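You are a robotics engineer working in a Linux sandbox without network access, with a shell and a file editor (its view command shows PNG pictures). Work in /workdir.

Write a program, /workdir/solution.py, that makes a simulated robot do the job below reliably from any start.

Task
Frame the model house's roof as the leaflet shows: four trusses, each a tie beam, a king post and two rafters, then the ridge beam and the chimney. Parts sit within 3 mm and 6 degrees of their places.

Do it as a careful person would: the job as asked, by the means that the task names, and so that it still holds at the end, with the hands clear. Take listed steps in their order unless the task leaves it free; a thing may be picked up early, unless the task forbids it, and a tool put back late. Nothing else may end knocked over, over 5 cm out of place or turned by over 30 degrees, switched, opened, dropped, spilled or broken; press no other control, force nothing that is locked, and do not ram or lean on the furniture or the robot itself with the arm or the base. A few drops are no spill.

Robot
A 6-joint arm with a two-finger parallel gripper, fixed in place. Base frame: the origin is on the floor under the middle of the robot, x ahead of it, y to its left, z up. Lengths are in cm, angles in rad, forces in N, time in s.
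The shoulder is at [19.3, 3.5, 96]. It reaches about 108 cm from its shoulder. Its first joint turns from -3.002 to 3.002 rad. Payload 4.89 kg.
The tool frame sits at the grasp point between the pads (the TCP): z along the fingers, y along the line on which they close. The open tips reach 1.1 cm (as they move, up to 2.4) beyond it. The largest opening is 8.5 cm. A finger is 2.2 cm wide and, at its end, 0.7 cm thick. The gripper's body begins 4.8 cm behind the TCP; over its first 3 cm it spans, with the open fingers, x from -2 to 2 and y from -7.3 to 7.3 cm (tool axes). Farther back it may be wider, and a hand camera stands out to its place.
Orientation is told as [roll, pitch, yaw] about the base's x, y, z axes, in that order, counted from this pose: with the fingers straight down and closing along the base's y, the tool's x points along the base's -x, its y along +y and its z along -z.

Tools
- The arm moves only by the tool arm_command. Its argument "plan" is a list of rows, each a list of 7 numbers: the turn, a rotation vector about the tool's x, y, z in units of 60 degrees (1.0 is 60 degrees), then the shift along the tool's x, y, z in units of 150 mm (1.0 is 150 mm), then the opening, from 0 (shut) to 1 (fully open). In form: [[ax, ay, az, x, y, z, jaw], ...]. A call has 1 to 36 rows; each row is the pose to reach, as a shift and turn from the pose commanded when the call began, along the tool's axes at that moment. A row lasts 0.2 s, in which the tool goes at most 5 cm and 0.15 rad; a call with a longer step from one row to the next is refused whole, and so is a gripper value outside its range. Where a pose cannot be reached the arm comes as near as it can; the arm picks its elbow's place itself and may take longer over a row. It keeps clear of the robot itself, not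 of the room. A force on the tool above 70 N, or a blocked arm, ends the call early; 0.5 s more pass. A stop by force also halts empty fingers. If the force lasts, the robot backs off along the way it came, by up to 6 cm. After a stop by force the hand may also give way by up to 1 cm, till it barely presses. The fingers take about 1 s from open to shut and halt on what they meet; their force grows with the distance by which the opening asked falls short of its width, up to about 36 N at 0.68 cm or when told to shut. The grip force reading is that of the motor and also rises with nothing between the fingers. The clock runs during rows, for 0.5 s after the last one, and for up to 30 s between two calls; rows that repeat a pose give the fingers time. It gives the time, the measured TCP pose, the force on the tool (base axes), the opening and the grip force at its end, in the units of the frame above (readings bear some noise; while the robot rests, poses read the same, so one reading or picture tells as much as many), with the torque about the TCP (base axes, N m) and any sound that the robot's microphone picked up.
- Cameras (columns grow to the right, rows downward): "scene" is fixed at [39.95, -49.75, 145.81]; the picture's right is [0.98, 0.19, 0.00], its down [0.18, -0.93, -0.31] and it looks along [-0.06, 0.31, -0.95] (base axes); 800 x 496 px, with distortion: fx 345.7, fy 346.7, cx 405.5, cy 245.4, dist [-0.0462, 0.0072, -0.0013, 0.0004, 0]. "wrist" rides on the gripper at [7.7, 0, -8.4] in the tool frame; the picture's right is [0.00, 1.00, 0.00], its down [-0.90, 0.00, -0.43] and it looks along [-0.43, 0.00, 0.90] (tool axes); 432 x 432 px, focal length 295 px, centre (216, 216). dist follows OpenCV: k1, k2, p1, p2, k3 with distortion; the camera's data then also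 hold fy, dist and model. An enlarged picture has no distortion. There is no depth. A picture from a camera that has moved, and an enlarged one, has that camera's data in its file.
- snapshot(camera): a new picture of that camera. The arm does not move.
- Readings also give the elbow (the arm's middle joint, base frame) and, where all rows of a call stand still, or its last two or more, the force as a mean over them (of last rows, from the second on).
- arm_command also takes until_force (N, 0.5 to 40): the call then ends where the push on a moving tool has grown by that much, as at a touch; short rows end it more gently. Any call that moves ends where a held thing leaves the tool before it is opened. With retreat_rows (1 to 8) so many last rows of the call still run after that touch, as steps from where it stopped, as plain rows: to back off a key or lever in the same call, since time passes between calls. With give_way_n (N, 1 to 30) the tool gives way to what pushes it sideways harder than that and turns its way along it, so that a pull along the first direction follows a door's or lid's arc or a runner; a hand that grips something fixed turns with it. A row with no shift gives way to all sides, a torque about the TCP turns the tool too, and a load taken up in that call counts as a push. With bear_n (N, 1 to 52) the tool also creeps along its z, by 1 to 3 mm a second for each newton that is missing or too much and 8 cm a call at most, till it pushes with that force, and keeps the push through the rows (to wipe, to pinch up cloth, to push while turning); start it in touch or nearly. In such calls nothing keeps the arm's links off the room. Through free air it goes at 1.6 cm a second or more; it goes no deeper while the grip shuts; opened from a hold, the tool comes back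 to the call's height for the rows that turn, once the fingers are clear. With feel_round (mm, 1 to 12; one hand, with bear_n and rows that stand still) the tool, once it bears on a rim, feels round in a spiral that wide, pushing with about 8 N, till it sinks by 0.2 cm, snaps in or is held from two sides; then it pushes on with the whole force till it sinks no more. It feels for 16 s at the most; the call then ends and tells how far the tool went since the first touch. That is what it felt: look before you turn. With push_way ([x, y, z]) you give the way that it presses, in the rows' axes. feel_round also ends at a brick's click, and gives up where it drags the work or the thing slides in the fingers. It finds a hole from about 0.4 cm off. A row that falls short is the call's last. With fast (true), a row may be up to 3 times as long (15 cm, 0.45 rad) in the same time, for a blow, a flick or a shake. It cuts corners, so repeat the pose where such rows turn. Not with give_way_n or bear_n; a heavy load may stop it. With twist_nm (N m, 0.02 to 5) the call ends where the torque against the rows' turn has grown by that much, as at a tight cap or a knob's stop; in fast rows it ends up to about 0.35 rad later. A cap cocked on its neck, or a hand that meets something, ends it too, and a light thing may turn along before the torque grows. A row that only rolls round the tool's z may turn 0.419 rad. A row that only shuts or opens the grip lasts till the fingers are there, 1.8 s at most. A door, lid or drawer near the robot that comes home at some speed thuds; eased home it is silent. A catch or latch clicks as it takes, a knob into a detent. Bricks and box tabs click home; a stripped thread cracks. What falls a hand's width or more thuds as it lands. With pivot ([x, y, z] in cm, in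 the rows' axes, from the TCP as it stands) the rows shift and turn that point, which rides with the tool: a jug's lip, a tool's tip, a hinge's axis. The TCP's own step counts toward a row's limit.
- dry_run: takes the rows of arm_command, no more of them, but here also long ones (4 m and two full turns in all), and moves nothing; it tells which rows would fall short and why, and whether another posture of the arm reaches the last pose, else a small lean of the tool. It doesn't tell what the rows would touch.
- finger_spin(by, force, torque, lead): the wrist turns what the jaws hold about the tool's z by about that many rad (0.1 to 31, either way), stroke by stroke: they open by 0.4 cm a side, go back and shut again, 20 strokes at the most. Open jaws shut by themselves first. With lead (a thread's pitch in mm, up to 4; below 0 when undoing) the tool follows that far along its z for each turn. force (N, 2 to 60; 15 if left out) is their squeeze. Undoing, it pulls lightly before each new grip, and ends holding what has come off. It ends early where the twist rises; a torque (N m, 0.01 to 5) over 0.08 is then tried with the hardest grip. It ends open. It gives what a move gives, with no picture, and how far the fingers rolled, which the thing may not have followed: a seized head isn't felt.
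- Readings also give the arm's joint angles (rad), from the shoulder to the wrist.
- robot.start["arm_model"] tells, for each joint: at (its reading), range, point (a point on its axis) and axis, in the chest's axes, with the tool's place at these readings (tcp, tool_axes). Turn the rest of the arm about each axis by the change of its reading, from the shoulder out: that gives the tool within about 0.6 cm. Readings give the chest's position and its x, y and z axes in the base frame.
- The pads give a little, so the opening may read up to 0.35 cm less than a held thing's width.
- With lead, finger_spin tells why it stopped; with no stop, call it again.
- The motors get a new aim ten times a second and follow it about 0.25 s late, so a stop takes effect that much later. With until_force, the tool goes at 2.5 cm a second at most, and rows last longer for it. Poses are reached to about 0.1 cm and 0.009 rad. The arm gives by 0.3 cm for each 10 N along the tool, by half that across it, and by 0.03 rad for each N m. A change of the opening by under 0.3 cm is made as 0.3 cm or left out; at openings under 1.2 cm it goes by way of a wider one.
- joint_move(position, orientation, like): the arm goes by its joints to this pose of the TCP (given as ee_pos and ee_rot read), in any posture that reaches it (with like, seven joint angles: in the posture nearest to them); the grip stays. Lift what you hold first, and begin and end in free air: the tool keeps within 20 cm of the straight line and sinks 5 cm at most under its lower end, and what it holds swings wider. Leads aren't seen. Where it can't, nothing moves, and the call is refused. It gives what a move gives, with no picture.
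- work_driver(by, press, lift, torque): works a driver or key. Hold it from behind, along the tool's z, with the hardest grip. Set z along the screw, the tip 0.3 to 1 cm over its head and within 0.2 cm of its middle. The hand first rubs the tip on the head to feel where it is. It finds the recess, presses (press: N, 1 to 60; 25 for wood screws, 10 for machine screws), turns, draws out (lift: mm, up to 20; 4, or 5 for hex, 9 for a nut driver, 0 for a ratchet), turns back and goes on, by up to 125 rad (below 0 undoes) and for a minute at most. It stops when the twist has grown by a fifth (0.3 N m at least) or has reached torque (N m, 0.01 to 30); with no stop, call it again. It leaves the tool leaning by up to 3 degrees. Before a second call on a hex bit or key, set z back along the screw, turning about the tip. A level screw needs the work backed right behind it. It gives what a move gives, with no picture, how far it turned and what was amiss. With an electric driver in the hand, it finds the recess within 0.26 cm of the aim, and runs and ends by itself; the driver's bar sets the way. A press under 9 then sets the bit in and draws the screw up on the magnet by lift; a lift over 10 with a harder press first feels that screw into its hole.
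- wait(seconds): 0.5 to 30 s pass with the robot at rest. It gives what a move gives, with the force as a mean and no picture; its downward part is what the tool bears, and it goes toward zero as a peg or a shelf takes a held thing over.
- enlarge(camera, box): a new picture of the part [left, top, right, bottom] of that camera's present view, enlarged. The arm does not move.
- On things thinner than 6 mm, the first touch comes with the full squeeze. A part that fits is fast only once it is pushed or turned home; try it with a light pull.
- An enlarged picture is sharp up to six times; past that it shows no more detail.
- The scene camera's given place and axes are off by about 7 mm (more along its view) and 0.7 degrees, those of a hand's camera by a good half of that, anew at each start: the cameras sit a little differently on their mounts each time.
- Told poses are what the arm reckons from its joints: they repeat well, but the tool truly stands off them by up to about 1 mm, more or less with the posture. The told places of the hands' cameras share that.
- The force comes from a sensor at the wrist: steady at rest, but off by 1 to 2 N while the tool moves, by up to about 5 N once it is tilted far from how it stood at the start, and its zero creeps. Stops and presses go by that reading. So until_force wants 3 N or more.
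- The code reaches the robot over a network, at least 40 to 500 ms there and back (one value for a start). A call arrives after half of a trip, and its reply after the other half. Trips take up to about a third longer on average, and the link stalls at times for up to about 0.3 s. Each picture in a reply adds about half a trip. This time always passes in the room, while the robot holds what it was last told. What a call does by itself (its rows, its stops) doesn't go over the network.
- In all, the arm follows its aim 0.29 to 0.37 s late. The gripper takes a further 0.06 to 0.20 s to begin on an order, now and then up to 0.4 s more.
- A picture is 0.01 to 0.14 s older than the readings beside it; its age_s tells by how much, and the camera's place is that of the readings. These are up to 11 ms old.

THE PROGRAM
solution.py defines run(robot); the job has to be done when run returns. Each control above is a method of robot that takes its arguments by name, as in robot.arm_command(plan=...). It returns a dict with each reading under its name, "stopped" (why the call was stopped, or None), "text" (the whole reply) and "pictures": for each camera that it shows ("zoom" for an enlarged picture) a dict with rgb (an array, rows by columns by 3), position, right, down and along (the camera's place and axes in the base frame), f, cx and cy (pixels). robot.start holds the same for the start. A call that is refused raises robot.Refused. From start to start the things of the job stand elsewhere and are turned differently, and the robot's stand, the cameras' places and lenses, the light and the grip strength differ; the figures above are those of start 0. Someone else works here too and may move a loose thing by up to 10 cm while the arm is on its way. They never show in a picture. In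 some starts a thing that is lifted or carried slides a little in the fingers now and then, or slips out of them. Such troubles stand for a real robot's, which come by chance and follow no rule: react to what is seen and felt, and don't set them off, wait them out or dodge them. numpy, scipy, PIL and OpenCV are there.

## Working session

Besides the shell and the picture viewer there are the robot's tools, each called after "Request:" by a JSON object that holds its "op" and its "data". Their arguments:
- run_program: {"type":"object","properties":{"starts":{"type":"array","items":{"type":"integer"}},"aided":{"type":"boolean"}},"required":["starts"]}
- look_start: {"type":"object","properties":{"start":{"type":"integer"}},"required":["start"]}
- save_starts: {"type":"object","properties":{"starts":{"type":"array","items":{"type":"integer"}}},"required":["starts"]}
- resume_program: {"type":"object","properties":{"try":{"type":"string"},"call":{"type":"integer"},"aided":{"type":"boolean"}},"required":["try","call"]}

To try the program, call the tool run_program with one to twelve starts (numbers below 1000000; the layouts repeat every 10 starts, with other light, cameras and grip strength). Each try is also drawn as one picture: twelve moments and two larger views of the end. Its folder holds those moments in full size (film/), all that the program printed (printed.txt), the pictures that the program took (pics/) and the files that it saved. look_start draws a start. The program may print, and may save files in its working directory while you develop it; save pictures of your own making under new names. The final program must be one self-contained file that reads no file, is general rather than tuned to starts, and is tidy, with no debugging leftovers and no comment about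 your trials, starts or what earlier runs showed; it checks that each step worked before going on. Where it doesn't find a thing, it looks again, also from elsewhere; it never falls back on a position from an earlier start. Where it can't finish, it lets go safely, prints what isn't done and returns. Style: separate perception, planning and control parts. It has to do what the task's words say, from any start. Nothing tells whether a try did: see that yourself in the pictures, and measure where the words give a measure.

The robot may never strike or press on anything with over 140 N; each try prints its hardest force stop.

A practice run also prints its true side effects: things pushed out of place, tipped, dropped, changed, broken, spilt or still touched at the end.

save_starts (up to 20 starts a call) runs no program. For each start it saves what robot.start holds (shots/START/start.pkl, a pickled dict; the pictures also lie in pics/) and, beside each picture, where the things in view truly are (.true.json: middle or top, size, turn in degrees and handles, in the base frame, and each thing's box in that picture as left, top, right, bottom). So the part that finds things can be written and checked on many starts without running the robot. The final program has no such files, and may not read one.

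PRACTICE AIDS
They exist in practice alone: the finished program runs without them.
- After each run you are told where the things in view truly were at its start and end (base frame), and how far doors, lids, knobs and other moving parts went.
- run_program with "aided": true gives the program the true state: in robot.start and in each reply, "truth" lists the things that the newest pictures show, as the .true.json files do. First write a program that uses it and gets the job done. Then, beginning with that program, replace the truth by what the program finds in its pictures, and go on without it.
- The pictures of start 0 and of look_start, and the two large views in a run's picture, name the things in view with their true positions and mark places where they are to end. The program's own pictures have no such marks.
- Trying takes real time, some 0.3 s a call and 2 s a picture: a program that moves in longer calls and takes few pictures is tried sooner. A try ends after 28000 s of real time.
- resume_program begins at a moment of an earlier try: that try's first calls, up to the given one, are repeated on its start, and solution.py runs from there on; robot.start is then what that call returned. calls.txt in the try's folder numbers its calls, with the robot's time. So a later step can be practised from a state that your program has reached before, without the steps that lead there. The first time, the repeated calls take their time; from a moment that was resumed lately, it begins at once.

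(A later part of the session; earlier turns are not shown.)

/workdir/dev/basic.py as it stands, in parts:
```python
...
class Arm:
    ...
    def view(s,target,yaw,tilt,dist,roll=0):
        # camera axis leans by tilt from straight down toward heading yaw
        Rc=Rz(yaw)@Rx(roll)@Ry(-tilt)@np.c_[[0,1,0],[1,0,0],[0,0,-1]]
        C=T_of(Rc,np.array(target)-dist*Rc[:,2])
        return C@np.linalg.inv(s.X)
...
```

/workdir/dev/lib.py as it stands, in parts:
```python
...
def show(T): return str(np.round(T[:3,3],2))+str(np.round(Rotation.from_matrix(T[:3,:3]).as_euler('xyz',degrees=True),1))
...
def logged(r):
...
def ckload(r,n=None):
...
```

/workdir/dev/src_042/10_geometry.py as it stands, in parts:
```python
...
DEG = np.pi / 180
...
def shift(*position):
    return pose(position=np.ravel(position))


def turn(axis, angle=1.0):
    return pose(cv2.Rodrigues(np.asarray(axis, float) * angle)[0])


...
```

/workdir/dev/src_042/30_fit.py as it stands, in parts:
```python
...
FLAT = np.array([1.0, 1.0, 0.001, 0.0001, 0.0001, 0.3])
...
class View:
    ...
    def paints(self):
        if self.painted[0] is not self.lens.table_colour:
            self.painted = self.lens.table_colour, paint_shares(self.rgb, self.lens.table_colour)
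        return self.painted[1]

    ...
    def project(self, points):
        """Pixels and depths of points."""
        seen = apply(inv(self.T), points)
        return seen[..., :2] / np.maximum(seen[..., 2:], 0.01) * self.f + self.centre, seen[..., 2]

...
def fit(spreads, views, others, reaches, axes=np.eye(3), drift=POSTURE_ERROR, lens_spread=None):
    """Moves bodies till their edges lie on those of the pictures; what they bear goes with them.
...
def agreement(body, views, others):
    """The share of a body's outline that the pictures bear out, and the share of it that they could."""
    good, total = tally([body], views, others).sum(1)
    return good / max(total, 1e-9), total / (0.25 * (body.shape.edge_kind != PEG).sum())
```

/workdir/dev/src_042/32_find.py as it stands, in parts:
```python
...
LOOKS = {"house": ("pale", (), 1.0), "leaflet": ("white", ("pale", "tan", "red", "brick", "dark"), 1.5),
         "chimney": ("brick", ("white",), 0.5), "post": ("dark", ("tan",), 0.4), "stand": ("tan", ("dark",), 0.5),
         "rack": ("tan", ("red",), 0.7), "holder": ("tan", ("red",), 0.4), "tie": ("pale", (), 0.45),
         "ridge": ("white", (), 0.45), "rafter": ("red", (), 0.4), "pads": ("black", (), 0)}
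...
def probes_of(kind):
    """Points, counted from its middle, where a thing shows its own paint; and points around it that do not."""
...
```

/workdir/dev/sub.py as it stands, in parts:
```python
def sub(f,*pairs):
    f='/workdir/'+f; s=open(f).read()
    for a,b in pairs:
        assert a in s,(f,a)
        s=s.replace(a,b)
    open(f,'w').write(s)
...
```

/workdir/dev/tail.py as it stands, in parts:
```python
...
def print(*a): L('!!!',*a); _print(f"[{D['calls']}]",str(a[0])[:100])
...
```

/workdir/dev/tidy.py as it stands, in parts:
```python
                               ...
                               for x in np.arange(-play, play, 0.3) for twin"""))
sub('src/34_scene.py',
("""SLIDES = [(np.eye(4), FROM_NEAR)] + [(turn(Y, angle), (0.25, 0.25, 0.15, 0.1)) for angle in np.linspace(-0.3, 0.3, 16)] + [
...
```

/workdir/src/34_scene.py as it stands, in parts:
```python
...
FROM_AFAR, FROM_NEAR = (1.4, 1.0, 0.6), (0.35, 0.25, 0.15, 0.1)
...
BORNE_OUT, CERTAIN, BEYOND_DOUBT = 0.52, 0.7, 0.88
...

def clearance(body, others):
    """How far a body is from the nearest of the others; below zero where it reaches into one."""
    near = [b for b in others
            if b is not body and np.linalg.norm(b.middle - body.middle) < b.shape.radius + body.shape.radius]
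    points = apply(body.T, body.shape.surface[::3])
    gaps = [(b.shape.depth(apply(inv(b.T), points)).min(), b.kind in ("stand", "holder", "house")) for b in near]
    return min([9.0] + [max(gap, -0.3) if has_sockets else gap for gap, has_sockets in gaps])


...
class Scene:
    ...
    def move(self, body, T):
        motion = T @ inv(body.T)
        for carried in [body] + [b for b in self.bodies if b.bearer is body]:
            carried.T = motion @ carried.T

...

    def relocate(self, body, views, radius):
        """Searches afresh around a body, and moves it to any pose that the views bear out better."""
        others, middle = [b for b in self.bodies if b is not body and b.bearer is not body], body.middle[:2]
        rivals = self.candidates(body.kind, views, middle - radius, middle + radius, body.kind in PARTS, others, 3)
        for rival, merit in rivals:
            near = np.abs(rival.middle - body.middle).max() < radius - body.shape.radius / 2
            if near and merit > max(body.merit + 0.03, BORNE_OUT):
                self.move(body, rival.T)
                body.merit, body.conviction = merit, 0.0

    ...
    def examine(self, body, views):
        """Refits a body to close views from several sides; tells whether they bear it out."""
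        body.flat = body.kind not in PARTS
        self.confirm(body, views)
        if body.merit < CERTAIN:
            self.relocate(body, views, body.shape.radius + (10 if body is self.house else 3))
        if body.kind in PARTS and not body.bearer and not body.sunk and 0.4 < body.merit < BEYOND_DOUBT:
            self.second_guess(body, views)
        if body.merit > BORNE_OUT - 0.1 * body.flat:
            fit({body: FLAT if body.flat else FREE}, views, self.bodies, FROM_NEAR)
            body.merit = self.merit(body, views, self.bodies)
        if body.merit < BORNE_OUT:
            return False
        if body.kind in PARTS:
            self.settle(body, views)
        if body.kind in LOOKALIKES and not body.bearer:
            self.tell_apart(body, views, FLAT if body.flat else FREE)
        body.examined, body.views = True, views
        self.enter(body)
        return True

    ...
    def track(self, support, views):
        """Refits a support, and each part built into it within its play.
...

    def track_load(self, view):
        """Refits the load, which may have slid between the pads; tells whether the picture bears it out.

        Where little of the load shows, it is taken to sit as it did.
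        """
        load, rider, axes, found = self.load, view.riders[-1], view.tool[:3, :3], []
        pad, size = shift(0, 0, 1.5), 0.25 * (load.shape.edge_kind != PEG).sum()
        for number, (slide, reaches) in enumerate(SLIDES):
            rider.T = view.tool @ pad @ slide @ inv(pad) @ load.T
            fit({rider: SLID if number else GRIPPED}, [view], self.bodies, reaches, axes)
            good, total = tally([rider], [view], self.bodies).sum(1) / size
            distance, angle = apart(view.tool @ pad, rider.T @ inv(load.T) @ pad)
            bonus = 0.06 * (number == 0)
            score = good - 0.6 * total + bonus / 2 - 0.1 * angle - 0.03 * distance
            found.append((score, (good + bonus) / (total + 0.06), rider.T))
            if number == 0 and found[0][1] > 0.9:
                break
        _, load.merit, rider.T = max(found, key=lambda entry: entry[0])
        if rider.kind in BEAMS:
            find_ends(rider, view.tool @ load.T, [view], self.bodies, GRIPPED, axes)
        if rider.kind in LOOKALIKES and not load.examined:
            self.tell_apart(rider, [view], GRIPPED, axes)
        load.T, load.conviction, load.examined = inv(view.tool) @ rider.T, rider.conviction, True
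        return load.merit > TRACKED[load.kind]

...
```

```bash
cd /workdir && cat src/20_kit.py && cat src/00_head.py
```

```text
# ======================================================================================================
# The kit: what its pieces look like, how they can rest and where they belong
# ======================================================================================================

TRUSS_Y = (-9.0, -3.0, 3.0, 9.0)
BASE_TOP, WALL_X, WALL_TOP, WALL_DOWEL_TOP = 1.2, 9.2, 5.2, 7.7
TIE_TOP, RIDGE_HEIGHT = WALL_TOP + 1.4, 1.7
SOCKET_X, SOCKET_TOP, HOLDER_TOP, SOCKET_DEPTH = -12.4, 3.2, 2.0, 2.0
POST_TENON, POST_ARM_TOP, POST_ARM_X, POST_TOP = 1.2, 4.75, 1.8, 8.5
POST_PITCH, STAND_TOP, RACK_PLATE = 4.7, 1.8, 0.6
RAFTER_END, RAFTER_TOP, RAFTER_BLOCK = 4.775, 2.6, 1.6
FOOT_KNEE, HEAD_KNEE = RAFTER_END - 2.1, -RAFTER_END + 1.85
FOOT_HOLE, HEAD_HOLE = RAFTER_END - 1.2, -RAFTER_END + 0.95
RAFTER_RISE = 2 * RAFTER_TOP - RAFTER_BLOCK
RAFTER_SLOPE = np.arctan2(RAFTER_RISE, FOOT_KNEE - HEAD_KNEE)
CHIMNEY_TENON = 1.95
LEAFLET_DEPTH = 14.6


def dowel(x, y, z0, z1, radius=0.27):
    return rings(x, y, [(radius, z0), (radius, z1 - 0.2), (radius - 0.1, z1)])


def round_hole(x, z, side, radius=0.32):
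    return rings(x, 0, [(radius, z)], 16), side * Z


def square_hole(x, z, side, half):
    return np.array([(x + a * half, b * half, z) for a, b in ((-1, -1), (1, -1), (1, 1), (-1, 1))]), side * Z


def house_shape():
    """Origin on the table midway between the walls; the chimney's socket lies towards -x."""
    walls = [box(x - 0.8, x + 0.8, -10.5, 10.5, BASE_TOP, WALL_TOP) for x in (-WALL_X, WALL_X)]
    socket = box(SOCKET_X - 1.7, SOCKET_X + 1.7, -2.2, 2.2, BASE_TOP, SOCKET_TOP)
    dowels = [dowel(x, y, WALL_TOP, WALL_DOWEL_TOP) for x in (-WALL_X, WALL_X) for y in TRUSS_Y]
    return Shape([box(-15, 11.5, -11.5, 11.5, 0, BASE_TOP), *walls, socket], dowels,
                 [square_hole(SOCKET_X, SOCKET_TOP, 1, 0.84)], 0.37)


def tie_shape():
    rims = [rim for s in (1, -1) for rim in (round_hole(-WALL_X, 0.7 * s, s, 0.31),
                                             round_hole(WALL_X, 0.7 * s, s, 0.31), square_hole(0, 0.7 * s, s, 0.41))]
    return Shape([box(-10.4, 10.4, -0.7, 0.7, -0.7, 0.7)], rims=rims, spacing=0.37)


def ridge_shape():
    rims = [round_hole(x, RIDGE_HEIGHT / 2 * s, s, 0.33) for s in (1, -1) for x in TRUSS_Y]
    return Shape([box(-10.8, 10.8, -0.75, 0.75, -RIDGE_HEIGHT / 2, RIDGE_HEIGHT / 2)], rims=rims, spacing=0.37)


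def post_shape():
    """Origin at the end of the tenon; the arms reach along x."""
    arms = [prism([(0.74 * s, 2.8), (2.7 * s, 4.1), (2.7 * s, POST_ARM_TOP), (0.74 * s, POST_ARM_TOP)], 0.7)
            for s in (-1, 1)]
    dowels = [dowel(0, 0, POST_TOP, 9.8)] + [dowel(s * POST_ARM_X, 0, POST_ARM_TOP, 5.92) for s in (-1, 1)]
    return Shape([box(-0.74, 0.74, -0.7, 0.7, POST_TENON, POST_TOP), *arms,
                  box(-0.38, 0.38, -0.38, 0.38, 0, POST_TENON)], dowels)


def rafter_shape():
    """Origin in the middle; the foot, which is the longer block, lies towards +x and -z."""
    low, high, block = -RAFTER_TOP, RAFTER_TOP, RAFTER_BLOCK
    bar = prism([(FOOT_KNEE, low), (FOOT_KNEE, low + block), (HEAD_KNEE, high), (HEAD_KNEE, high - block)], 0.7)
    rims = [round_hole(FOOT_HOLE, low, -1), round_hole(FOOT_HOLE, low + block, 1),
            round_hole(HEAD_HOLE, high, 1), round_hole(HEAD_HOLE, high - block, -1)]
    return Shape([box(FOOT_KNEE, RAFTER_END, -0.7, 0.7, low, low + block), bar,
                  box(-RAFTER_END, HEAD_KNEE, -0.7, 0.7, high - block, high)], rims=rims, spacing=0.19)


def chimney_shape():
    """Origin at the end of the tenon; the broad sides face along x."""
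    return Shape([box(-1.38, 1.38, -1.78, 1.78, CHIMNEY_TENON, 12.45), box(-1.6, 1.6, -2, 2, 12.45, 13),
                  box(-0.8, 0.8, -0.8, 0.8, 0, CHIMNEY_TENON)])


def rack_shape():
    plate, rail = box(-5.03, 5.9, -9.5, 9.5, 0, RACK_PLATE), box(3.16, 4.75, -9.5, 9.5, RACK_PLATE, 4.2)
    pins = [dowel(x, (i - 1.5) * POST_PITCH, z, z + 0.6, 0.2)
            for i in range(4) for x, z in ((-3.4, RACK_PLATE), (3.95, 4.2))]
    return Shape([plate, rail], pins, spacing=0.37)


def stand_shape():
    return Shape([box(-3, 3, -9.5, 9.5, 0, 0.4), box(-2, 2, -9.5, 9.5, 0.4, STAND_TOP)], spacing=0.37)


def holder_shape():
    return Shape([box(-2.2, 2.2, -2.2, 2.2, 0, HOLDER_TOP)], rims=[square_hole(0, HOLDER_TOP, 1, 0.87)])


def leaflet_shape():
    """Origin in the middle of the lower edge; the sheet leans towards +x."""
    sheet = prism([(0, 0.3), (0.3, 0.15), (LEAFLET_DEPTH + 0.3, 27.85), (LEAFLET_DEPTH, 28)], 21)
    return Shape([sheet, box(0.4, LEAFLET_DEPTH, -21, 21, 0, 0.3)], spacing=0.8)


SHAPES = {"house": house_shape(), "tie": tie_shape(), "ridge": ridge_shape(), "post": post_shape(),
          "rafter": rafter_shape(), "chimney": chimney_shape(), "rack": rack_shape(), "stand": stand_shape(),
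          "holder": holder_shape(), "leaflet": leaflet_shape()}
COUNTS = {"house": 1, "leaflet": 1, "chimney": 1, "post": 4, "stand": 1, "rack": 2, "holder": 1, "tie": 4, "ridge": 1,
          "rafter": 8}
PARTS, BEAMS = ("tie", "post", "rafter", "ridge", "chimney"), ("tie", "ridge")


class Body:
    """One thing in the room, or one that rides with the hand.

    A built-in part has the house as its bearer. Conviction is how much the pictures so far favour the way round
    that a part is taken to be; stays are the poses in which it has been set down on its way, and mishaps count
    how often it has been left in the hand by a setback.
    """

    def __init__(self, kind, T, shape=None, rides=False):
        self.kind, self.T, self.shape, self.rides = kind, T, shape or SHAPES[kind], rides
        self.flat, self.merit, self.bearer = True, 1.0, None
        self.sunk, self.examined, self.views = 0.0, False, []
        self.conviction, self.stays, self.mishaps = 0.0, [], 0

    def at(self, T):
        """A copy that stands elsewhere."""
        other = copy.copy(self)
        other.T = T
        return other

    @property
    def middle(self):
        return apply(self.T, self.shape.centre)

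    @property
    def corners(self):
        return apply(self.T, self.shape.corners)


HALF_TURNS = [turn(axis, np.pi) for axis in (Z, X, Y)]
SYMMETRIES = {"tie": HALF_TURNS, "ridge": HALF_TURNS, "post": HALF_TURNS[:1], "chimney": HALF_TURNS[:1], "rafter": []}


class Place:
    """Where a part belongs, in the house's frame.

    The part goes down onto its pegs or into its hole by the depth; till then it keeps off its neighbours by the berth.
    Joints are (point, the place of what it meets there).
    """

    def __init__(self, name, kind, T, depth, joints=(), berth=np.zeros(3)):
        self.name, self.kind, self.depth, self.joints, self.berth = name, kind, depth, joints, berth
        self.T, self.poses = T, [T] + [T @ S for S in SYMMETRIES[kind]]


def leaflet_steps():
    """The places to be filled, step by step."""
    foot_z = TIE_TOP - POST_TENON
    ties = [Place(f"tie beam {n}", "tie", shift(0, y, TIE_TOP - 0.7), WALL_DOWEL_TOP - WALL_TOP)
            for n, y in enumerate(TRUSS_Y, 1)]
    posts = [Place(f"king post {n}", "post", shift(0, y, foot_z), POST_TENON, [((0, y, TIE_TOP), tie)])
             for n, (y, tie) in enumerate(zip(TRUSS_Y, ties), 1)]
    rafters = [[Place(f"rafter {n} on the {name} side", "rafter",
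                      shift(side * (WALL_X - FOOT_HOLE), y, TIE_TOP + RAFTER_TOP) @ turn(Z, np.pi * (side < 0)), 1.2,
                      [((side * WALL_X, y, TIE_TOP), None), ((side * POST_ARM_X, y, foot_z + POST_ARM_TOP + 1), post)],
                      0.4 * side * X)
                for n, (y, post) in enumerate(zip(TRUSS_Y, posts), 1)]
               for side, name in ((-1, "chimney's"), (1, "far"))]
    ridge = Place("ridge beam", "ridge", shift(0, 0, foot_z + POST_TOP + RIDGE_HEIGHT / 2) @ turn(Z, np.pi / 2), 1.3,
                  [((0, y, foot_z + POST_TOP + 1), post) for y, post in zip(TRUSS_Y, posts)])
    chimney = Place("chimney", "chimney", shift(SOCKET_X, 0, SOCKET_TOP - CHIMNEY_TENON), CHIMNEY_TENON)
    return [ties, posts, *rafters, [ridge], [chimney]]


STEPS = leaflet_steps()
# How each part stands in a square socket, counted from the middle of the socket's floor.
STANDING = {"rafter": [turn(Y, -s * np.pi / 2) @ shift(s * RAFTER_END, 0, -s * (RAFTER_TOP - RAFTER_BLOCK / 2))
                       for s in (1, -1)],
            "tie": [turn(Y, -s * np.pi / 2) @ shift(s * 10.4, 0, 0) for s in (1, -1)],
            "ridge": [], "post": [np.eye(4)], "chimney": [np.eye(4)]}
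# How far a rafter that stands on its foot or on its head leans over, in the holder and in the house's tighter socket.
LEANS = {("rafter", "holder"): (1.8 * DEG, 4.9 * DEG), ("rafter", "house"): (0.4 * DEG, 3.4 * DEG)}


# The hand, in the tool frame

PAD_THICKNESS = 0.1


def fingertip(gap):
    """How far the tips reach beyond the TCP."""
    return min(2.4, 1.1 + np.sqrt(5.715 ** 2 - (gap / 2 - 0.46) ** 2) - 4.28)


def hand_boxes(gap):
    """Boxes that enclose the hand, as (pose, half sizes); those of the fingers stand on the +y side only."""
    def upright(x, y0, y1, z0, z1):
        return shift(0, (y0 + y1) / 2, (z0 + z1) / 2), np.array([x, (y1 - y0) / 2, (z1 - z0) / 2])

    def link(a, b, x, radius):
        a, b = np.r_[0, a], np.r_[0, b]
        half_length = np.linalg.norm(b - a) / 2 + 0.7 * radius
        return frame(np.cross(b - a, X), b - a, (a + b) / 2), np.array([x, radius, half_length])

    side, tip = gap / 2, fingertip(gap)
    swing = np.arctan2(3.76, 4.3) - np.arcsin((side - 0.46) / 5.715)
    knuckle = (3.06 + 3.15 * np.cos(swing) + 0.41 * np.sin(swing), -8.32 + 3.15 * np.sin(swing) - 0.41 * np.cos(swing))
    heel, root = (side + 2.55, tip - 5.05), (side + 0.8, tip - 4.45)
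    return [upright(1.1, side, side + 0.7, tip - 3.8, tip), upright(1.0, side + 0.7, side + 1.35, tip - 4.4, tip - 0.7),
            link(root, heel, 1.35, 0.65), link(heel, knuckle, 1.4, 0.7), link((1.27, -7.67), root, 1.95, 0.6),
            upright(2.0, -4.0, 4.0, -7.8, -4.8), upright(3.8, -4.3, 4.3, -14.2, -7.4),
            (shift(8.2, 0, -9.5) @ turn(Y, -0.445), np.array([1.8, 1.8, 1.5])),
            (shift(-5.0, 0, -9.6), np.array([1.9, 1.9, 2.1])),
            (shift(5.4, 0, -11.0) @ turn(Y, -0.445), np.array([2.2, 0.7, 0.7]))]


@functools.lru_cache(None)
def hand_shape(gap, margin=0.1):
    corners = [apply(T, box(*np.outer(half + margin, (-1, 1)).ravel())) for T, half in hand_boxes(gap)[:6]]
    return Shape(corners + [points * (1, -1, 1) for points in corners[:5]], spacing=0.5)


def pads_shape(gap):
    """The two fingertips, with only the straight edges that frame their black gripping faces."""
    tip = fingertip(gap)
    shape = Shape([box(-1.1, 1.1, s * gap / 2, s * (gap / 2 + 0.7), tip - 3.8, tip) for s in (-1, 1)], spacing=0.1)
    x, y, z = shape.edge_points.T
    kept = (np.abs(y) < gap / 2 + 0.01) & (z > tip - 3.3) & ((np.abs(x) < 0.7) | (z < tip - 0.4))
    y += PAD_THICKNESS * np.sign(y) * (x > 1.09)
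    shape.keep_edges(kept)
    return shape
"""Frames the model house's roof in the leaflet's order.

Four tie beams, four king posts, the four rafters on the chimney's side, the other four, the ridge
beam and the chimney. A part that lies the wrong way for its place is first stood in a square socket
and taken anew.

The file runs from geometry and the kit's drawings over perception, planning and control to the job
itself. Lengths are in cm, angles in rad. A pose is a 4 x 4 matrix.
"""
import contextlib
import copy
import functools
import itertools

import cv2
import numpy as np
from scipy.spatial import ConvexHull, cKDTree
from scipy.spatial.transform import Rotation
```

```bash
cd /workdir && grep -n "^\[7[7-9][0-9] \|^\[8[0-4][0-9] " runs/043_start114/log.txt | cut -c1-220 | head -70; ls runs/043_start114/ck7* runs/043_start114/ck8*
```

```text
588:[770 t=1937]   press True twist 0.09 dF [ 0.  -0.4  0.4] short [0.   0.01 0.5 ]
589:[772 t=1938]   sight pic 241 load 0.90 slid [-0.01 -0.01] 0.0 holder 0.93 [ 0.01 -0.02] off  [ 0.01 -0.03  3.33] [ 0.2 -0.4 -0.2]
590:[774 t=1940]   sight pic 242 load 0.90 slid [ 0.01 -0.01] 0.1 holder 0.90 [ 0.   -0.02] off  [0.02 0.04 2.5 ] [-0.3  0.2  0.2]
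591:[776 t=1944]   press True twist 0.09 dF [ 0.6 -0.1  0.9] short [-0.01  0.   -0.01]
592:[777 t=1946]   press False twist 0.07 dF [-1.  -0.7  4.5] short [-0.05 -0.02  0.26]
593:[778 t=1946]   sight pic 243 load 0.94 slid [-0.03  0.  ] -0.1 holder 0.92 [0.01 0.01] off  [-0.03 -0.    0.1 ] [ 0.6 -0.1  0.1]
594:[779 t=1948]   grip 2.95 gap 2.92 0.0 F [1.2, 2.3, -1.0]
595:[781 t=1952]   follow pic 244 rafter True 0.94 False [42.5  79.17 78.67][ 20.1 -87.9 114.6] moved [ 0.01 -0.1   0.14][-0.1  0.  -1.3]
596:[781 t=1952] --- checkpoint 781 built 14
597:[781 t=1952]  route rafter [42.5 79.2 78.7] 7.8 [(1.4, 3.0, 'house', 'lean 60 camz 0.87')] 0.2s
598:[781 t=1952] TAKE rafter [42.5  79.17 78.67][ 20.1 -87.9 114.6] tip [-1.2  0.  -0.6] lean 28 camz -0.47
599:[784 t=1962]   follow pic 245 rafter True 0.88 False [42.18 79.04 78.69][-10.2 -86.  146.1] moved [ 0.02  0.31 -0.13][1.3 1.9 1.5]
600:[786 t=1968]   grip 0 gap 1.4 26.5 F [0.5, 1.8, 0.4]
601:[787 t=1970] PUT rafter 3 on the far side
602:[798 t=1993]   examine pic 250 house False 0.28 True [56.83 47.08 73.91][ -0.1   0.  -45. ] moved [ 0. -0.  0.][0. 0. 0.]
603:[798 t=1993] !!! Trying again: the house may have moved.
604:[798 t=1993]  route rafter [71.2 35.5 98.3] 3.4 [(1.4, 0.0, 'house', 'lean 61 camz 0.88')] 0.1s
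605:[798 t=1993] PUT rafter 3 on the far side
606:[809 t=2010]   examine pic 255 house False 0.24 True [57.04 46.84 73.9 ][ -0.1   0.  -44.9] moved [ 0. -0.  0.][0. 0. 0.]
607:[809 t=2010] !!! Trying again: the house may have moved.
608:[809 t=2010]  route rafter [71.3 35.2 98.2] 3.4 [(1.4, 0.0, 'house', 'lean 62 camz 0.88')] 0.1s
609:[809 t=2010] PUT rafter 4 on the far side
610:[820 t=2028]   examine pic 260 house False 0.24 True [57.05 46.81 73.9 ][ -0.1   0.  -44.8] moved [-0.  0.  0.][-0.  0.  0.]
611:[820 t=2028] !!! Trying again: the house may have moved.
612:[820 t=2028] PUT ASIDE
613:[823 t=2042]   grip 3.4 gap 3.4 0.1 F [0.9, 1.6, 2.8]
614:[823 t=2042] DROP rafter [77.9 33.2 75.7] house frame [24.4  5.   1.8]
615:[824 t=2046] --- checkpoint 824 built 14
616:[824 t=2046] TAKE STOCK
617:[830 t=2056] ROOF house 0.11 [ 0.02 -0.01] [0.07, 0.13, 0.08, 0.16, -0.04, 0.06, 0.13, 0.07, 0.05, 0.07, 0.1, 0.09, 0.07, 0.1]
618:[830 t=2056]   examine pic 263 house False 0.24 True [57.06 46.79 73.89][ -0.1   0.  -44.7] moved [-0.  0.  0.][-0.  0.  0.]
619:[834 t=2064]   examine pic 265 rafter True 0.79 False [56.91 38.17 82.56][ -2.    9.2 -50.3] moved [ 0.33 -3.24 -0.54][-2.   9.3 -5.4]
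620:[839 t=2078]   examine pic 267 rafter True 0.78 False [57.29 37.91 83.14][  0.6   0.  -50.2] moved [0.34 0.11 0.65][ 2.6 -9.2 -0.3]
621:[839 t=2078] detect rafter [([50.4, 36.5, 85.6], 0.57, False)] missing 0 1.8s
622:[843 t=2088]   examine pic 269 rafter True 0.71 False [53.13 33.12 81.1 ][145.7  78.9 -80. ] moved [ 1.22 -3.55 -2.  ][146.9  78.7 -34.6]
623:[847 t=2097]   examine pic 271 rafter True 0.82 False [52.68 34.01 83.15][  0.2   0.2 -50. ] moved [-2.2  -0.07  0.61][-153.4   79.5   20.5]
runs/043_start114/ck70.pkl
runs/043_start114/ck702.pkl
runs/043_start114/ck708.pkl
runs/043_start114/ck721.pkl
runs/043_start114/ck727.pkl
runs/043_start114/ck739.pkl
runs/043_start114/ck745.pkl
runs/043_start114/ck757.pkl
runs/043_start114/ck781.pkl
runs/043_start114/ck824.pkl
```

```bash
cd /workdir && cat src/50_plan.py
```

```text
# ======================================================================================================
# Planning: grasps, and routes by which a part gets to its place
# ======================================================================================================

HOVER, LIFT = 6.5, 3.0
HOP_COST, RETURN_COST = 2.0, 3.0
PLAYS = (1.6, 0.8)
ARRIVING, LEAVING = range(2)
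BAR = unit((FOOT_KNEE - HEAD_KNEE, 0, -RAFTER_RISE))
BAR_MIDDLE, BAR_DEPTH = np.array([(FOOT_KNEE + HEAD_KNEE) / 2, 0, 0]), RAFTER_BLOCK * np.cos(RAFTER_SLOPE)
BLOCK_MIDDLES = [(s * (RAFTER_END - 1), 0, -s * (RAFTER_TOP - RAFTER_BLOCK / 2)) for s in (1, -1)]
# Where the pads can take a part: (point, closing direction, width).
GRIPS = {"tie": [((x, 0, 0), axis, 1.4) for x in (-7.5, -4.5, -1.7, 1.7, 4.5, 7.5) for axis in (Y, Z)],
         "ridge": [((x, 0, 0), axis, width) for x in (-6, -2, 2, 6) for axis, width in ((Y, 1.5), (Z, RIDGE_HEIGHT))],
         "post": [((0, 0, 7.6), X, 1.48), ((0, 0, 7.6), Y, 1.4), ((0, 0, 4.5), Y, 1.4)],
         "chimney": [((0, 0, z), axis, width) for z in (6, 8, 10) for axis, width in ((X, 2.76), (Y, 3.56))]
         + [((0, 0, 12.2), X, 3.2), ((0, 0, 12.2), Y, 4.0)],
         "rafter": [(BAR_MIDDLE + along * BAR, axis, width) for along in (-1.6, 0, 1.6)
                    for axis, width in ((Y, 1.4), (np.cross(BAR, Y), BAR_DEPTH))]
         + [(middle, axis, width) for middle in BLOCK_MIDDLES for axis, width in ((Y, 1.4), (Z, RAFTER_BLOCK))]}


def alike(A, B):
    distance, angle = apart(A, B)
    return distance < 1.5 and angle < 0.3


class Grasp:
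    """The tool's pose in a part's frame, the width between the pads, and what speaks against it."""

    def __init__(self, T, width, cost=0.0):
        self.T, self.width, self.cost = T, width, cost
        self.hull = apply(T, hand_hull(round(width + PLAYS[1], 2)))


@functools.lru_cache(None)
def grasps_of(kind):
    """All grasps that have enough of a part between the pads and leave the rest of it clear of the hand."""
    shape, found = SHAPES[kind], []
    pad = np.array([(x, 0, -z) for x in np.arange(-1, 1.1, 0.2) for z in np.arange(0.1, 3.8, 0.2)])
    for (point, closing, width), side in itertools.product(GRIPS[kind], (1, -1)):
        across = frame(side * closing, unit(np.cross(closing, Y if abs(closing[1]) < 0.5 else X)), point)
        width = round(width, 2)
        for angle, depth in itertools.product(np.arange(0, 360, 15), (2.0, 1.2, 0.5, 0.2, -0.05, -0.4, -0.9)):
            tips = across @ turn(Y, angle * DEG) @ shift(0, 0, depth)
            touching = [shape.depth(apply(tips, pad + s * (width / 2 - 0.03) * Y)) < 0 for s in (1, -1)]
            held = pad[np.all(touching, axis=0)]
            area, T = 0.04 * len(held), tips @ shift(0, 0, -fingertip(width))
            if area < 1.05:
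                continue
            points = apply(inv(T), shape.surface)
            between = (np.abs(points[:, 0]) < 1.1) & (points[:, 2] < fingertip(width))
            too_wide = np.abs(points[between, 1]).max() > width / 2 + 0.04
            if too_wide or hand_distance(points, round(width + 0.3, 2), 1) < 0 or any(
                    hand_distance(points + back * Z, round(width + PLAYS[1], 2), 1) < 0 for back in (1.5, 3, 4.5)):
                continue
            lever = np.linalg.norm(apply(tips, held.mean(0)) - shape.centre)
            unseen = (points[:, 0] - 7.7 - 0.15 * (points[:, 2] + 8.4)).max() > 0
            end_on, deep = max(0, points[:, 2].max() - 9), max(0, -held[:, 2].mean() - 1.5)
            found.append(Grasp(T, width, 1.6 / min(area, 4.5) + 0.1 * lever + 0.3 * unseen + 0.2 * end_on + 0.3 * deep))
    return found


class Station:
    """A pose in which a part can be set down, in its support's frame.

    The part sits in the support by the depth. Once let go, it shifts by the sag, in its own frame.
    """

    def __init__(self, local, support=None, depth=0.0, cost=0.0, place=None, sag=np.eye(4)):
        self.local, self.support, self.depth, self.cost, self.place, self.sag = local, support, depth, cost, place, sag

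    @property
    def T(self):
        return self.local if self.support is None else self.support.T @ self.local

    @property
    def settled(self):
        return Station(self.T @ self.sag, depth=self.depth)

    @property
    def berth(self):
        return self.support.T[:3, :3] @ self.place.berth if self.place else np.zeros(3)


class Hop:
    """One carry: the grasp, the openings for taking and for leaving the part, and where it goes."""

    def __init__(self, grasp, to_take, to_leave, station):
        self.grasp, self.to_take, self.to_leave, self.station = grasp, to_take, to_leave, station


class Planner:
    """Chooses viewpoints, grasps and resting places from what the scene holds."""

    def __init__(self, kinematics, lens, scene):
        self.kinematics, self.lens, self.scene = kinematics, lens, scene
        self.failed = []

    def space(self, *without):
        bodies = [body for body in self.scene.bodies + self.scene.lost if body not in without]
        return Space(self.kinematics, bodies, self.scene.table)

    def among_loose_parts(self, without):
        bodies = [body for body in self.scene.loose_parts() if body is not without]
        return Space(self.kinematics, bodies, self.scene.table)

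    def way(self, A, B, gap):
        """Legs that lead the hand and its load from A to B; None if there are none."""
        space = self.space()
        space.kinematics = self.kinematics.setting_out(A)
        return space.way(A, B, gap, self.scene.load)

    def overhead(self, bearing, outward, sideways, height):
        """A pose with the fingers down and the camera looking away from the robot."""
        position = apply(shift(*self.kinematics.base[:2], 0) @ turn(Z, bearing), (outward, sideways, height))
        return shift(position) @ turn(Z, self.kinematics.bearing(position)) @ DOWN

    def survey(self, start, gap, stagger):
        """Poses over the table around the house, row by row from the corner that is nearest to the start."""
        house, space, rows = self.scene.house.middle, self.space(), []
        bearing, reach = self.kinematics.bearing(house), np.linalg.norm((house - self.kinematics.base)[:2])
        side = 1 if self.kinematics.bearing(start[:3, 3]) < bearing else -1
        for row, outward in enumerate(reach + np.array((-20, -2, 16)) + 9 * stagger):
            for sideways in (np.arange(-48, 49, 24) + 16 * stagger * (-1) ** row) * side * (-1) ** row:
                poses = (self.overhead(bearing, share * outward, share * sideways, self.scene.table + 32)
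                         for share in (1.0, 0.94, 0.88, 0.82, 1.15))
                rows += itertools.islice((T for T in poses if space.room(T, gap, self.scene.load) > 2.5), 1)
        return rows

    def has_failed(self, tools):
        """For each of some tool poses, how often one much like it has led to a setback."""
        closing, pointing, position = (tools[:, :3, column] for column in (1, 2, 3))
        return sum(((np.linalg.norm(position - T[:3, 3], axis=1) < 2.0) & (np.abs(closing @ T[:3, 1]) > 0.9)
                    & (pointing @ T[:3, 2] > 0.9) for T in self.failed), np.zeros(len(tools)))

    def viewpoints(self, points, count, distance, start, gap, subject=None, taken=()):
        """Tool poses that show some points from different sides, in the upper half of the picture."""
        middle, space, points = (points.min(0) + points.max(0)) / 2, self.space(), scattered(points, 16)
        blockers = [body for body in self.scene.bodies if subject is None or subject not in (body, body.bearer)]
        sight = self.lens.seat[:3, :3] @ unit((0, -0.27, 1))
        bearing, options = self.kinematics.bearing(middle), []
        for tilt, around in [(0, 0), *itertools.product((20, 38), range(0, 360, 45))]:
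            way = apply(turn(Z, bearing + around * DEG) @ turn(Y, tilt * DEG), Z)
            hidden = [body.shape.hides(body.T, middle + 40 * way, points) for body in blockers]
            shown = 1 - np.any(hidden or [0], axis=0).mean()
            for yaw in (0, -70, 70):
                level = turn(Z, bearing + yaw * DEG) @ DOWN
                axis = np.cross(level[:3, :3] @ sight, -way)
                turned = turn(unit(axis), np.arcsin(np.linalg.norm(axis))) @ level
                for farther in (1.0, 1.25, 1.5):
                    T = shift(middle + farther * distance * way - apply(turned, self.lens.seat[:3, 3])) @ turned
                    if space.room(T, gap, self.scene.load) > 2.5 and not self.has_failed(T[None])[0]:
                        options.append((T, way, (0.1 + shown) / farther ** 0.5))
                        break
        chosen, ways = [], [unit(view.T[:3, 3] - middle) for view in taken]

        def worth(option):
            T, way, shown = option
            novelty = min([np.linalg.norm(way - other) for other in ways] + [0.8]) if ways else way[2] - 0.2
            return shown ** 2 * novelty - 0.06 * apart(T, ([start] + chosen)[-1])[1]

        while options and len(chosen) < count:
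            T, way, _ = max(options, key=worth)
            chosen, ways = chosen + [T], ways + [way]
        return chosen

    def sockets(self, kind, space):
        """The ways in which a part can be stood in an empty square socket."""
        floors = [(holder, shift(0, 0, HOLDER_TOP - SOCKET_DEPTH), 0.0) for holder in self.scene.of_kind("holder")]
        floors.append((self.scene.house, shift(SOCKET_X, 0, SOCKET_TOP - SOCKET_DEPTH), 3.0))
        for (support, floor, cost), quarter, end in itertools.product(floors, range(4), range(len(STANDING[kind]))):
            standing, lean = STANDING[kind][end], LEANS.get((kind, support.kind), (0, 0))[end]
            station = Station(floor @ turn(Z, quarter * np.pi / 2) @ standing, support, SOCKET_DEPTH, cost,
                              sag=inv(standing) @ turn(Y, lean) @ standing)
            rim = (support.T @ floor)[2, 3] + SOCKET_DEPTH
            if all(space.load_room(SHAPES[kind], shift(0, 0, rise) @ station.T, rim + 0.2) > 0.6 for rise in (0, 2, 4)):
                yield station

    def inland(self, points):
        """How far points lie within the stretch of the table that is known to be there."""
        return -(points[..., :2] @ self.scene.ground.equations[:, :2].T + self.scene.ground.equations[:, 2]).max(-1)

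    def free_spots(self, space, count=3):
        """Points on the table, well within reach, that are farthest from all things."""
        low, high = self.scene.ground.min_bound, self.scene.ground.max_bound
        grid = np.array(list(itertools.product(np.arange(low[0], high[0], 1.5), np.arange(low[1], high[1], 1.5))))
        strain = np.maximum(np.abs(np.linalg.norm(grid - self.kinematics.base[:2], axis=1) - 65) - 15, 0)
        room = np.minimum(cKDTree(space.coarse[:, :2]).query(grid)[0], self.inland(grid) + 2) - 0.2 * strain
        for _ in range(count):
            spot = grid[room.argmax()]
            room[np.linalg.norm(grid - spot, axis=1) < 10] = -np.inf
            yield spot

    def lying_places(self, kind, space):
        """The ways in which a part can be laid on the free table; one that fits no socket may stand on end."""
        shape, faces = SHAPES[kind], resting_faces(kind, 0.2 if STANDING[kind] else 0.05)
        for spot, face, eighth in itertools.product(self.free_spots(space), faces, range(8)):
            face_down = inv(frame(np.cross(face[:3], (1, 2, 3)), -face[:3]))
            turned = turn(Z, eighth * np.pi / 4) @ face_down @ shift(-shape.centre)
            height = -apply(turned, shape.corners)[:, 2].min()
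            T = shift(*spot, self.scene.table + height) @ turned
            if space.load_room(shape, T, self.scene.table) > 1.5:
                yield Station(T, cost=max(1.0, 0.4 * height))

    def estimates(self, stations, grasps):
        """For each station and grasp, what speaks against the two as far as can be told without looking at the room."""
        size, found = max(len(grasp.hull) for grasp in grasps), []
        holds = np.array([grasp.T for grasp in grasps])
        hulls = np.array([np.resize(grasp.hull, (size, 3)) for grasp in grasps])
        for station in stations:
            tools, lowest = station.T @ holds, (hulls @ station.T[2, :3]).min(1) + station.T[2, 3]
            lean = np.arccos(np.clip(-tools[:, 2, 2], -1, 1))
            camera_below = np.maximum(-tools[:, 2, 0], 0)
            if station.support:
                camera_below = 2 * camera_below + 60 * np.maximum(camera_below - 0.86, 0)
            found.append(np.where((lean < 80 * DEG) & (lowest > self.scene.table + 0.16),
                                  0.8 * lean ** 2 + 0.8 * camera_below + 4 * self.has_failed(tools), np.inf))
        return found

    def rate(self, space, station, grasp):
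        """What the lack of room costs at a station, and the opening with which the hand comes or goes."""
        T, best = station.T @ grasp.T, (np.inf, None)
        if space.hand_room(T, round(grasp.width + PLAYS[1], 2)) < 0.04:
            return best
        lifted = [shift(0, 0, rise) @ T for rise in (0.0, 1.0, 2.2, station.depth + LIFT)]
        carrying = space.least_room(lifted, grasp.width)
        for play in PLAYS if carrying > (0.3 if station.place else 0.1) else ():
            gap = round(grasp.width + play, 2)
            room = min(carrying, play / 2, space.least_room(
                [shift(0, 0, 0.3) @ T] + [T @ shift(0, 0, -back) for back in (1.2, 2.6, 4.5)], gap))
            if room > 0.05 and space.hand_room(T @ shift(0, 0, -HOVER), gap) > 0.7:
                best = min(best, (0.4 / (room + 0.1), gap))
            if room >= 0.5:
                break
        return best

    def route(self, part, places, held=None, by_table=False, without=()):
        """The cheapest hops that take a part to one of the places, or onto the table if there are none; and their cost.

        The part rests in the scene, or it is held by the given grasp. The room at a station is only looked
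        into once a route would lead through it.
        """
        space, loose = self.space(part, *without), self.among_loose_parts(part)
        goals = [Station(T, self.scene.house, place.depth, 0.0, place) for place in places for T in place.poses]
        goals = [goal for goal in goals
                 if min(loose.load_room(part.shape, shift(0, 0, rise) @ goal.T) for rise in (0, 2, 4)) > 0.1]
        sockets = [socket for socket in self.sockets(part.kind, space) if held or not alike(socket.T, part.T)]
        lying = list(self.lying_places(part.kind, space)) if by_table or not places else []
        stations = [Station(part.T), *goals, *sockets, *lying]
        sides = stations, [station.settled for station in stations]
        grasps = grasps_of(part.kind) + [held] * (held is not None)
        plain = np.array([self.estimates(side, grasps) for side in sides])
        cost, opening = plain + 0.55, np.full(plain.shape, np.nan)
        cost[ARRIVING, 0] = np.inf
        if held:
            cost[LEAVING, 0], cost[LEAVING, 0, -1], opening[LEAVING, 0] = np.inf, 0.0, 0.0
            cost[LEAVING, 1:, -1] = np.inf
        fees = np.array([grasp.cost for grasp in grasps]) + HOP_COST
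        tolls = np.array([station.cost + RETURN_COST * sum(alike(station.T, T) for T in part.stays)
                          for station in stations])
        is_goal = np.array([station in (goals if places else lying) for station in stations])
        for _ in range(1500):
            value = np.where(is_goal, 0.0, np.inf)
            for _ in range(4):
                arriving = cost[ARRIVING] + value[:, None]
                leaving = cost[LEAVING] + arriving.min(0) + fees
                value = np.where(is_goal, 0.0, leaving.min(1) + tolls)
            if not np.isfinite(value[0]):
                break
            here, hops, rated = 0, [], True
            while not is_goal[here] and rated:
                ranked = [g for g in np.argsort(leaving[here])[:8] if np.isfinite(leaving[here, g])]
                g, there = ranked[0], arriving[:, ranked[0]].argmin()
                hops.append(Hop(grasps[g], opening[LEAVING, here, g], opening[ARRIVING, there, g], stations[there]))
                rated = not np.isnan(hops[-1].to_take + hops[-1].to_leave)
                for k in () if rated else ranked:
                    for side, s in ((LEAVING, here), (ARRIVING, arriving[:, k].argmin())):
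                        if np.isnan(opening[side, s, k]) and np.isfinite(cost[LEAVING, here, k]):
                            lack, gap = self.rate(space, sides[side][s], grasps[k])
                            cost[side, s, k], opening[side, s, k] = plain[side, s, k] + lack, gap or 0.0
                here = there
            if rated:
                return hops, value[0]
        return None, np.inf

    def queue(self, kind, latest):
        """The loose parts of a kind with what speaks against taking each, in the order in which to try them.

        What lies on top goes first, and then what lies nearest to the house.
        """
        house, found = self.scene.house, []
        for part in [part for part in self.scene.loose_parts() if part.kind == kind]:
            others = self.among_loose_parts(part)
            covered = any(others.load_room(part.shape, shift(0, 0, rise) @ part.T) < -0.25 for rise in (0.8, 1.8, 3.0))
            distance = np.linalg.norm((part.middle - house.middle)[:2]) - 30 * (part.middle[2] - self.scene.table > 1.0)
            found.append((10 * covered - 5 * (part is latest), distance, part))
        return [(part, toll) for toll, _, part in sorted(found, key=lambda entry: entry[:2])]

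    def in_the_way(self, part):
        """The built parts that have to come off to free one that fell among them, the topmost first."""
        built = self.scene.built

        def covers(body):
            space = Space(self.kinematics, [body], self.scene.table)
            return any(space.load_room(part.shape, shift(0, 0, rise) @ part.T, self.scene.table) < -0.25
                       for rise in range(1, 15))

        places = [place for step in STEPS for place in sorted(step, key=lambda place: -np.linalg.norm(
            apply(self.scene.house.T, place.T[:3, 3]) - part.middle)) if place in built]
        covering = [place for place in places if covers(built[place])]
        for frees in (lambda off: self.route(part, (), without=off)[0], lambda off: self.drag(part, off)):
            if not covering and frees(()):
                return []
            off = list(places)
            if frees(list(built.values())):
                for place in places:
                    rest = [other for other in off if other is not place]
                    may_stay = place not in covering and not any(below in off for _, below in place.joints)
                    if may_stay and frees([built[other] for other in rest]):
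                        off = rest
                return [built[place] for place in reversed(off) if not self.scene.bears(place)]
        return []

    def lookout(self, station, gap):
        """From where to look at a station first: so high that the load clears its support even if that has moved."""
        load, space = self.scene.load, self.space()
        T = station.T @ inv(load.T)
        near = shift(station.berth + (station.depth + LIFT) * Z) @ T
        if station.support is None:
            return near
        top = max(body.corners[:, 2].max() for body in self.scene.bodies if station.support in (body, body.bearer))
        lowest = apply(near, np.vstack([hand_hull(gap), load.corners]))[:, 2].min()
        high = self.kinematics.raised(near, max(0.0, top + 1 - lowest))
        return high if high is not None and space.room(high, gap, load) > 0.3 else near

    def over_free_table(self, gap):
        """A tool pose that holds the load as low-lying as can be, a little above a free stretch of the table."""
        load, space, options = self.scene.load, self.space(), []
        for spot, yaw, lean in itertools.product(self.free_spots(space), range(0, 360, 45), range(-60, 61, 15)):
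            turned = turn(Z, yaw * DEG) @ DOWN @ turn(Y, lean * DEG)
            middle = apply(turned, load.middle)
            height = middle[2] - apply(turned, np.vstack([hand_hull(gap), load.corners]))[:, 2].min()
            T = shift((*spot, self.scene.table + height + 5) - middle) @ turned
            room = space.room(shift(0, 0, -3) @ T, gap, load)
            options.append((height + 0.01 * abs(lean) + 5 * max(0, 1.5 - room) + 4 * self.has_failed(T[None])[0], T))
        return min(options, key=lambda option: option[0])[1]

    def slides(self, part, space):
        """Shifts by which a part could be drawn over what it lies on, those first after which most grasps reach it."""
        least, found = min(space.load_room(part.shape, part.T, self.scene.table), 0.2) - 0.2, []
        inland, grasps = min(self.inland(part.middle), 0) - 0.5, grasps_of(part.kind)[::3]
        for way in rings(0, 0, [(1, 0)], 12):
            for length in range(1, 13):
                station = Station(shift(length * way) @ part.T)
                blocked = space.load_room(part.shape, station.T, self.scene.table) < least
                if blocked or self.inland(part.middle + length * way) < inland:
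                    break
                if length % 3 == 0:
                    likely = np.flatnonzero(np.isfinite(self.estimates([station], grasps)[0]))
                    reaching = sum(np.isfinite(self.rate(space, station, grasps[k])[0]) for k in likely)
                    found.append((np.sqrt(reaching) - 0.05 * length, length * way))
        return [travel for _, travel in sorted(found, key=lambda pair: -pair[0])]

    def drag(self, part, without=()):
        """For a part that no grasp reaches: a pose with the shut fingertips on it, and the shift that frees it."""
        space, back, touches = self.space(part, *without), inv(part.T), []
        for point in np.unique([point for point, _, _ in GRIPS[part.kind]], axis=0):
            eye = apply(part.T, point) + 30 * Z
            top = eye - Z * min(part.shape.meet(k, apply(back, eye), -back[:3, 2])
                                for k in range(part.shape.block_count))
            for yaw, lean in itertools.product(range(0, 360, 30), (0, 15, -15, 30, -30, 45)):
                tips = shift(top) @ turn(Z, yaw * DEG) @ DOWN @ turn(Y, lean * DEG)
                T = tips @ shift(1.1 * np.sign(lean), 0, -fingertip(0))
                cost = np.linalg.norm(top - part.middle) + 0.03 * abs(lean) + 4 * self.has_failed(T[None])[0]
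                touches.append((cost, T))
        touches = [T for _, T in sorted(touches, key=lambda touch: touch[0])
                   if space.least_room([shift(0, 0, rise) @ T for rise in (0, 2, 5)], 0.0) > 0.3]
        for travel, T in itertools.product(self.slides(part, space) if touches else (), touches):
            if space.least_room(straight(T, shift(travel) @ T, 1.5), 0.0) > 0.3:
                return T, travel
        return None
```

```bash
cd /workdir && cp -r src dev/src_043 && python3 - <<'E'
import sys; sys.path.insert(0,'dev')
from sub import sub
sub('src/34_scene.py',
('''def clearance(body, others):''','''def paint_match(body, views, poses):
    """For each of many poses, how much more of a body's paint the views show within it than around it."""
    probes, ring = probes_of(body.kind)
    points = (np.vstack([probes, ring]) + body.shape.centre) @ poses[:, :3, :3].transpose(0, 2, 1) + poses[:, None, :3, 3]
    shares = sum(cv2.remap(view.paints[LOOKS[body.kind][0]], (view.project(points)[0] / 2).astype(np.float32), None,
                           cv2.INTER_NEAREST) for view in views)
    return shares[:, :len(probes)].mean(1) - 0.3 * shares[:, len(probes):].mean(1)


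def clearance(body, others):'''),
('''            self.relocate(body, views, body.shape.radius + (10 if body is self.house else 3))''','''            self.relocate(body, views)'''),
('''    def relocate(self, body, views, radius):
        """Searches afresh around a body, and moves it to any pose that the views bear out better."""
        others, middle = [b for b in self.bodies if b is not body and b.bearer is not body], body.middle[:2]
''','''    def relocate(self, body, views):
        """Searches afresh around a body, and moves it to any pose that the views bear out better."""
        others, middle, radius = [b for b in self.bodies if b is not body], body.middle[:2], body.shape.radius + 3
'''),
('''    def track_load(self, view):''','''    def seek_house(self, views):
        """Searches around the house for it and all that is built into it; tells whether the views bear it out then."""
        house, start, found = self.house, self.house.T, []
        spreads = {house: FLAT, **{part: np.zeros(6) for part in self.built.values()}}
        steps = np.array(list(itertools.product(range(-12, 13), repeat=3)))
        poses = np.array([start @ shift(x, y, 0) @ turn(Z, 3 * yaw * DEG) for x, y, yaw in steps])
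        match = sum(paint_match(body, views, poses) * (4 if body is house else 1) for body in spreads)
        for _ in range(5):
            self.move(house, poses[match.argmax()])
            match[np.abs(steps - steps[match.argmax()]).max(1) < 2] = -np.inf
            fit(spreads, views, self.bodies, FROM_AFAR + FROM_NEAR, drift=0)
            good, total = tally(spreads, views, self.bodies).sum(1)
            found.append((max(good / (total + 10), self.merit(house, views, self.bodies)), house.T))
        merit, T = max(found, key=lambda pair: pair[0])
        self.move(house, T if merit > BORNE_OUT else start)
        return merit > BORNE_OUT

    def track_load(self, view):'''))
E
cat > dev/t_seek.py <<'E'
import sys; sys.path.insert(0,'/workdir/dev')
exec(open('/workdir/dev/lib.py').read())
d,V=logged('043_start114'); s=ckload('043_start114',824); sc=s.scene
print(show(sc.house.T))
start=sc.house.T
_t=tally
def tally(b,v,o):
    r=_t(b,v,o)
    if len(b)>1: print('   ',show(sc.house.T),'%.2f'%(r[0].sum()/r[1].sum()),'house merit %.2f'%sc.merit(sc.house,v,sc.bodies), 'edges %.2f'%agreement(sc.house,v,sc.bodies)[0])
    return r
for pics in ([246],[247,248,249,250],[261,262,263]):
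    sc.move(sc.house,start); views=[V(i)[0] for i in pics]
    for v in views: v.offset=np.zeros(3)
    t=time.process_time(); print(pics,sc.seek_house(views),show(sc.house.T),'%.1fs'%(time.process_time()-t)); print(sc.track(sc.house,views))
E
export OMP_NUM_THREADS=1 OPENBLAS_NUM_THREADS=1; python3 dev/t_seek.py
```

```text
[57.05 46.81 73.9 ][ -0.1   0.  -44.8]
    [48.57 41.83 73.92][ -0.1  -0.  -65.9] 0.13 house merit 0.14 edges 0.07
    [48.53 42.15 73.92][ -0.1   0.  -63.3] 0.11 house merit 0.10 edges 0.04
    [48.12 41.76 73.92][ -0.1  -0.  -74.9] 0.12 house merit 0.10 edges 0.07
    [46.51 43.14 73.92][ -0.1  -0.  -75.5] 0.13 house merit 0.11 edges 0.11
    [46.46 43.32 73.92][ -0.1  -0.  -72.6] 0.13 house merit 0.15 edges 0.14
[246] False [57.05 46.81 73.9 ][ -0.1   0.  -44.8] 2.9s
    [57.07 46.79 73.9 ][ -0.1   0.  -44.9] 0.15 house merit 0.11 edges 0.27
    [57.26 46.63 73.91][ -0.1   0.  -44.5] 0.14 house merit 0.07 edges 0.17
    [57.24 47.05 73.9 ][ -0.1   0.  -45.4] 0.14 house merit 0.14 edges 0.25
    [56.84 47.03 73.9 ][ -0.1   0.  -44.9] 0.12 house merit 0.11 edges 0.10
    [56.85 46.52 73.91][ -0.1   0.  -44.8] 0.16 house merit 0.11 edges 0.18
0.1580149867398504
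    [56.74 35.55 73.91][ -0.1   0.  -52.3] 0.10 house merit 0.20 edges 0.06
    [60.11 46.78 73.9 ][ -0.    0.1 -18. ] 0.11 house merit 0.17 edges 0.08
    [56.95 35.48 73.91][ -0.1   0.  -56.2] 0.10 house merit 0.18 edges 0.05
    [55.86 36.07 73.91][ -0.1   0.  -43.2] 0.12 house merit 0.21 edges 0.08
    [59.04 46.58 73.9 ][ -0.1   0.  -50.5] 0.12 house merit 0.24 edges 0.21
[247, 248, 249, 250] False [57.05 46.81 73.9 ][ -0.1   0.  -44.8] 10.0s
    [57.03 46.84 73.9 ][ -0.1   0.  -44.7] 0.12 house merit 0.23 edges 0.10
    [57.27 46.61 73.89][ -0.1   0.  -44.7] 0.12 house merit 0.23 edges 0.09
    [57.24 47.03 73.89][ -0.1   0.  -44.8] 0.12 house merit 0.20 edges 0.08
    [56.85 47.02 73.91][ -0.1   0.  -44.7] 0.11 house merit 0.21 edges 0.08
    [56.81 46.59 73.9 ][ -0.1   0.  -44.9] 0.13 house merit 0.25 edges 0.11
0.10991700054198825
    [52.82 42.6  73.91][-0.   0.1 -8.5] 0.12 house merit 0.27 edges 0.10
    [52.87 41.22 73.91][ -0.    0.  -20.2] 0.12 house merit 0.21 edges 0.09
    [59.35 45.97 73.9 ][ -0.    0.  -25.1] 0.11 house merit 0.20 edges 0.10
    [53.26 41.84 73.91][ -0.    0.1 -16.1] 0.12 house merit 0.24 edges 0.09
    [59.28 45.98 73.9 ][ -0.    0.1 -19.3] 0.11 house merit 0.20 edges 0.10
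[261, 262, 263] False [57.05 46.81 73.9 ][ -0.1   0.  -44.8] 7.2s
    [57.06 46.79 73.89][ -0.1   0.  -44.7] 0.12 house merit 0.23 edges 0.08
    [57.26 46.6  73.9 ][ -0.1   0.  -44.7] 0.13 house merit 0.25 edges 0.10
    [57.26 47.02 73.89][ -0.1   0.  -44.6] 0.12 house merit 0.23 edges 0.09
    [56.81 47.   73.91][ -0.1   0.  -44.9] 0.11 house merit 0.22 edges 0.07
    [56.85 46.58 73.89][ -0.1   0.  -44.9] 0.13 house merit 0.27 edges 0.10
0.11042217129712066
```

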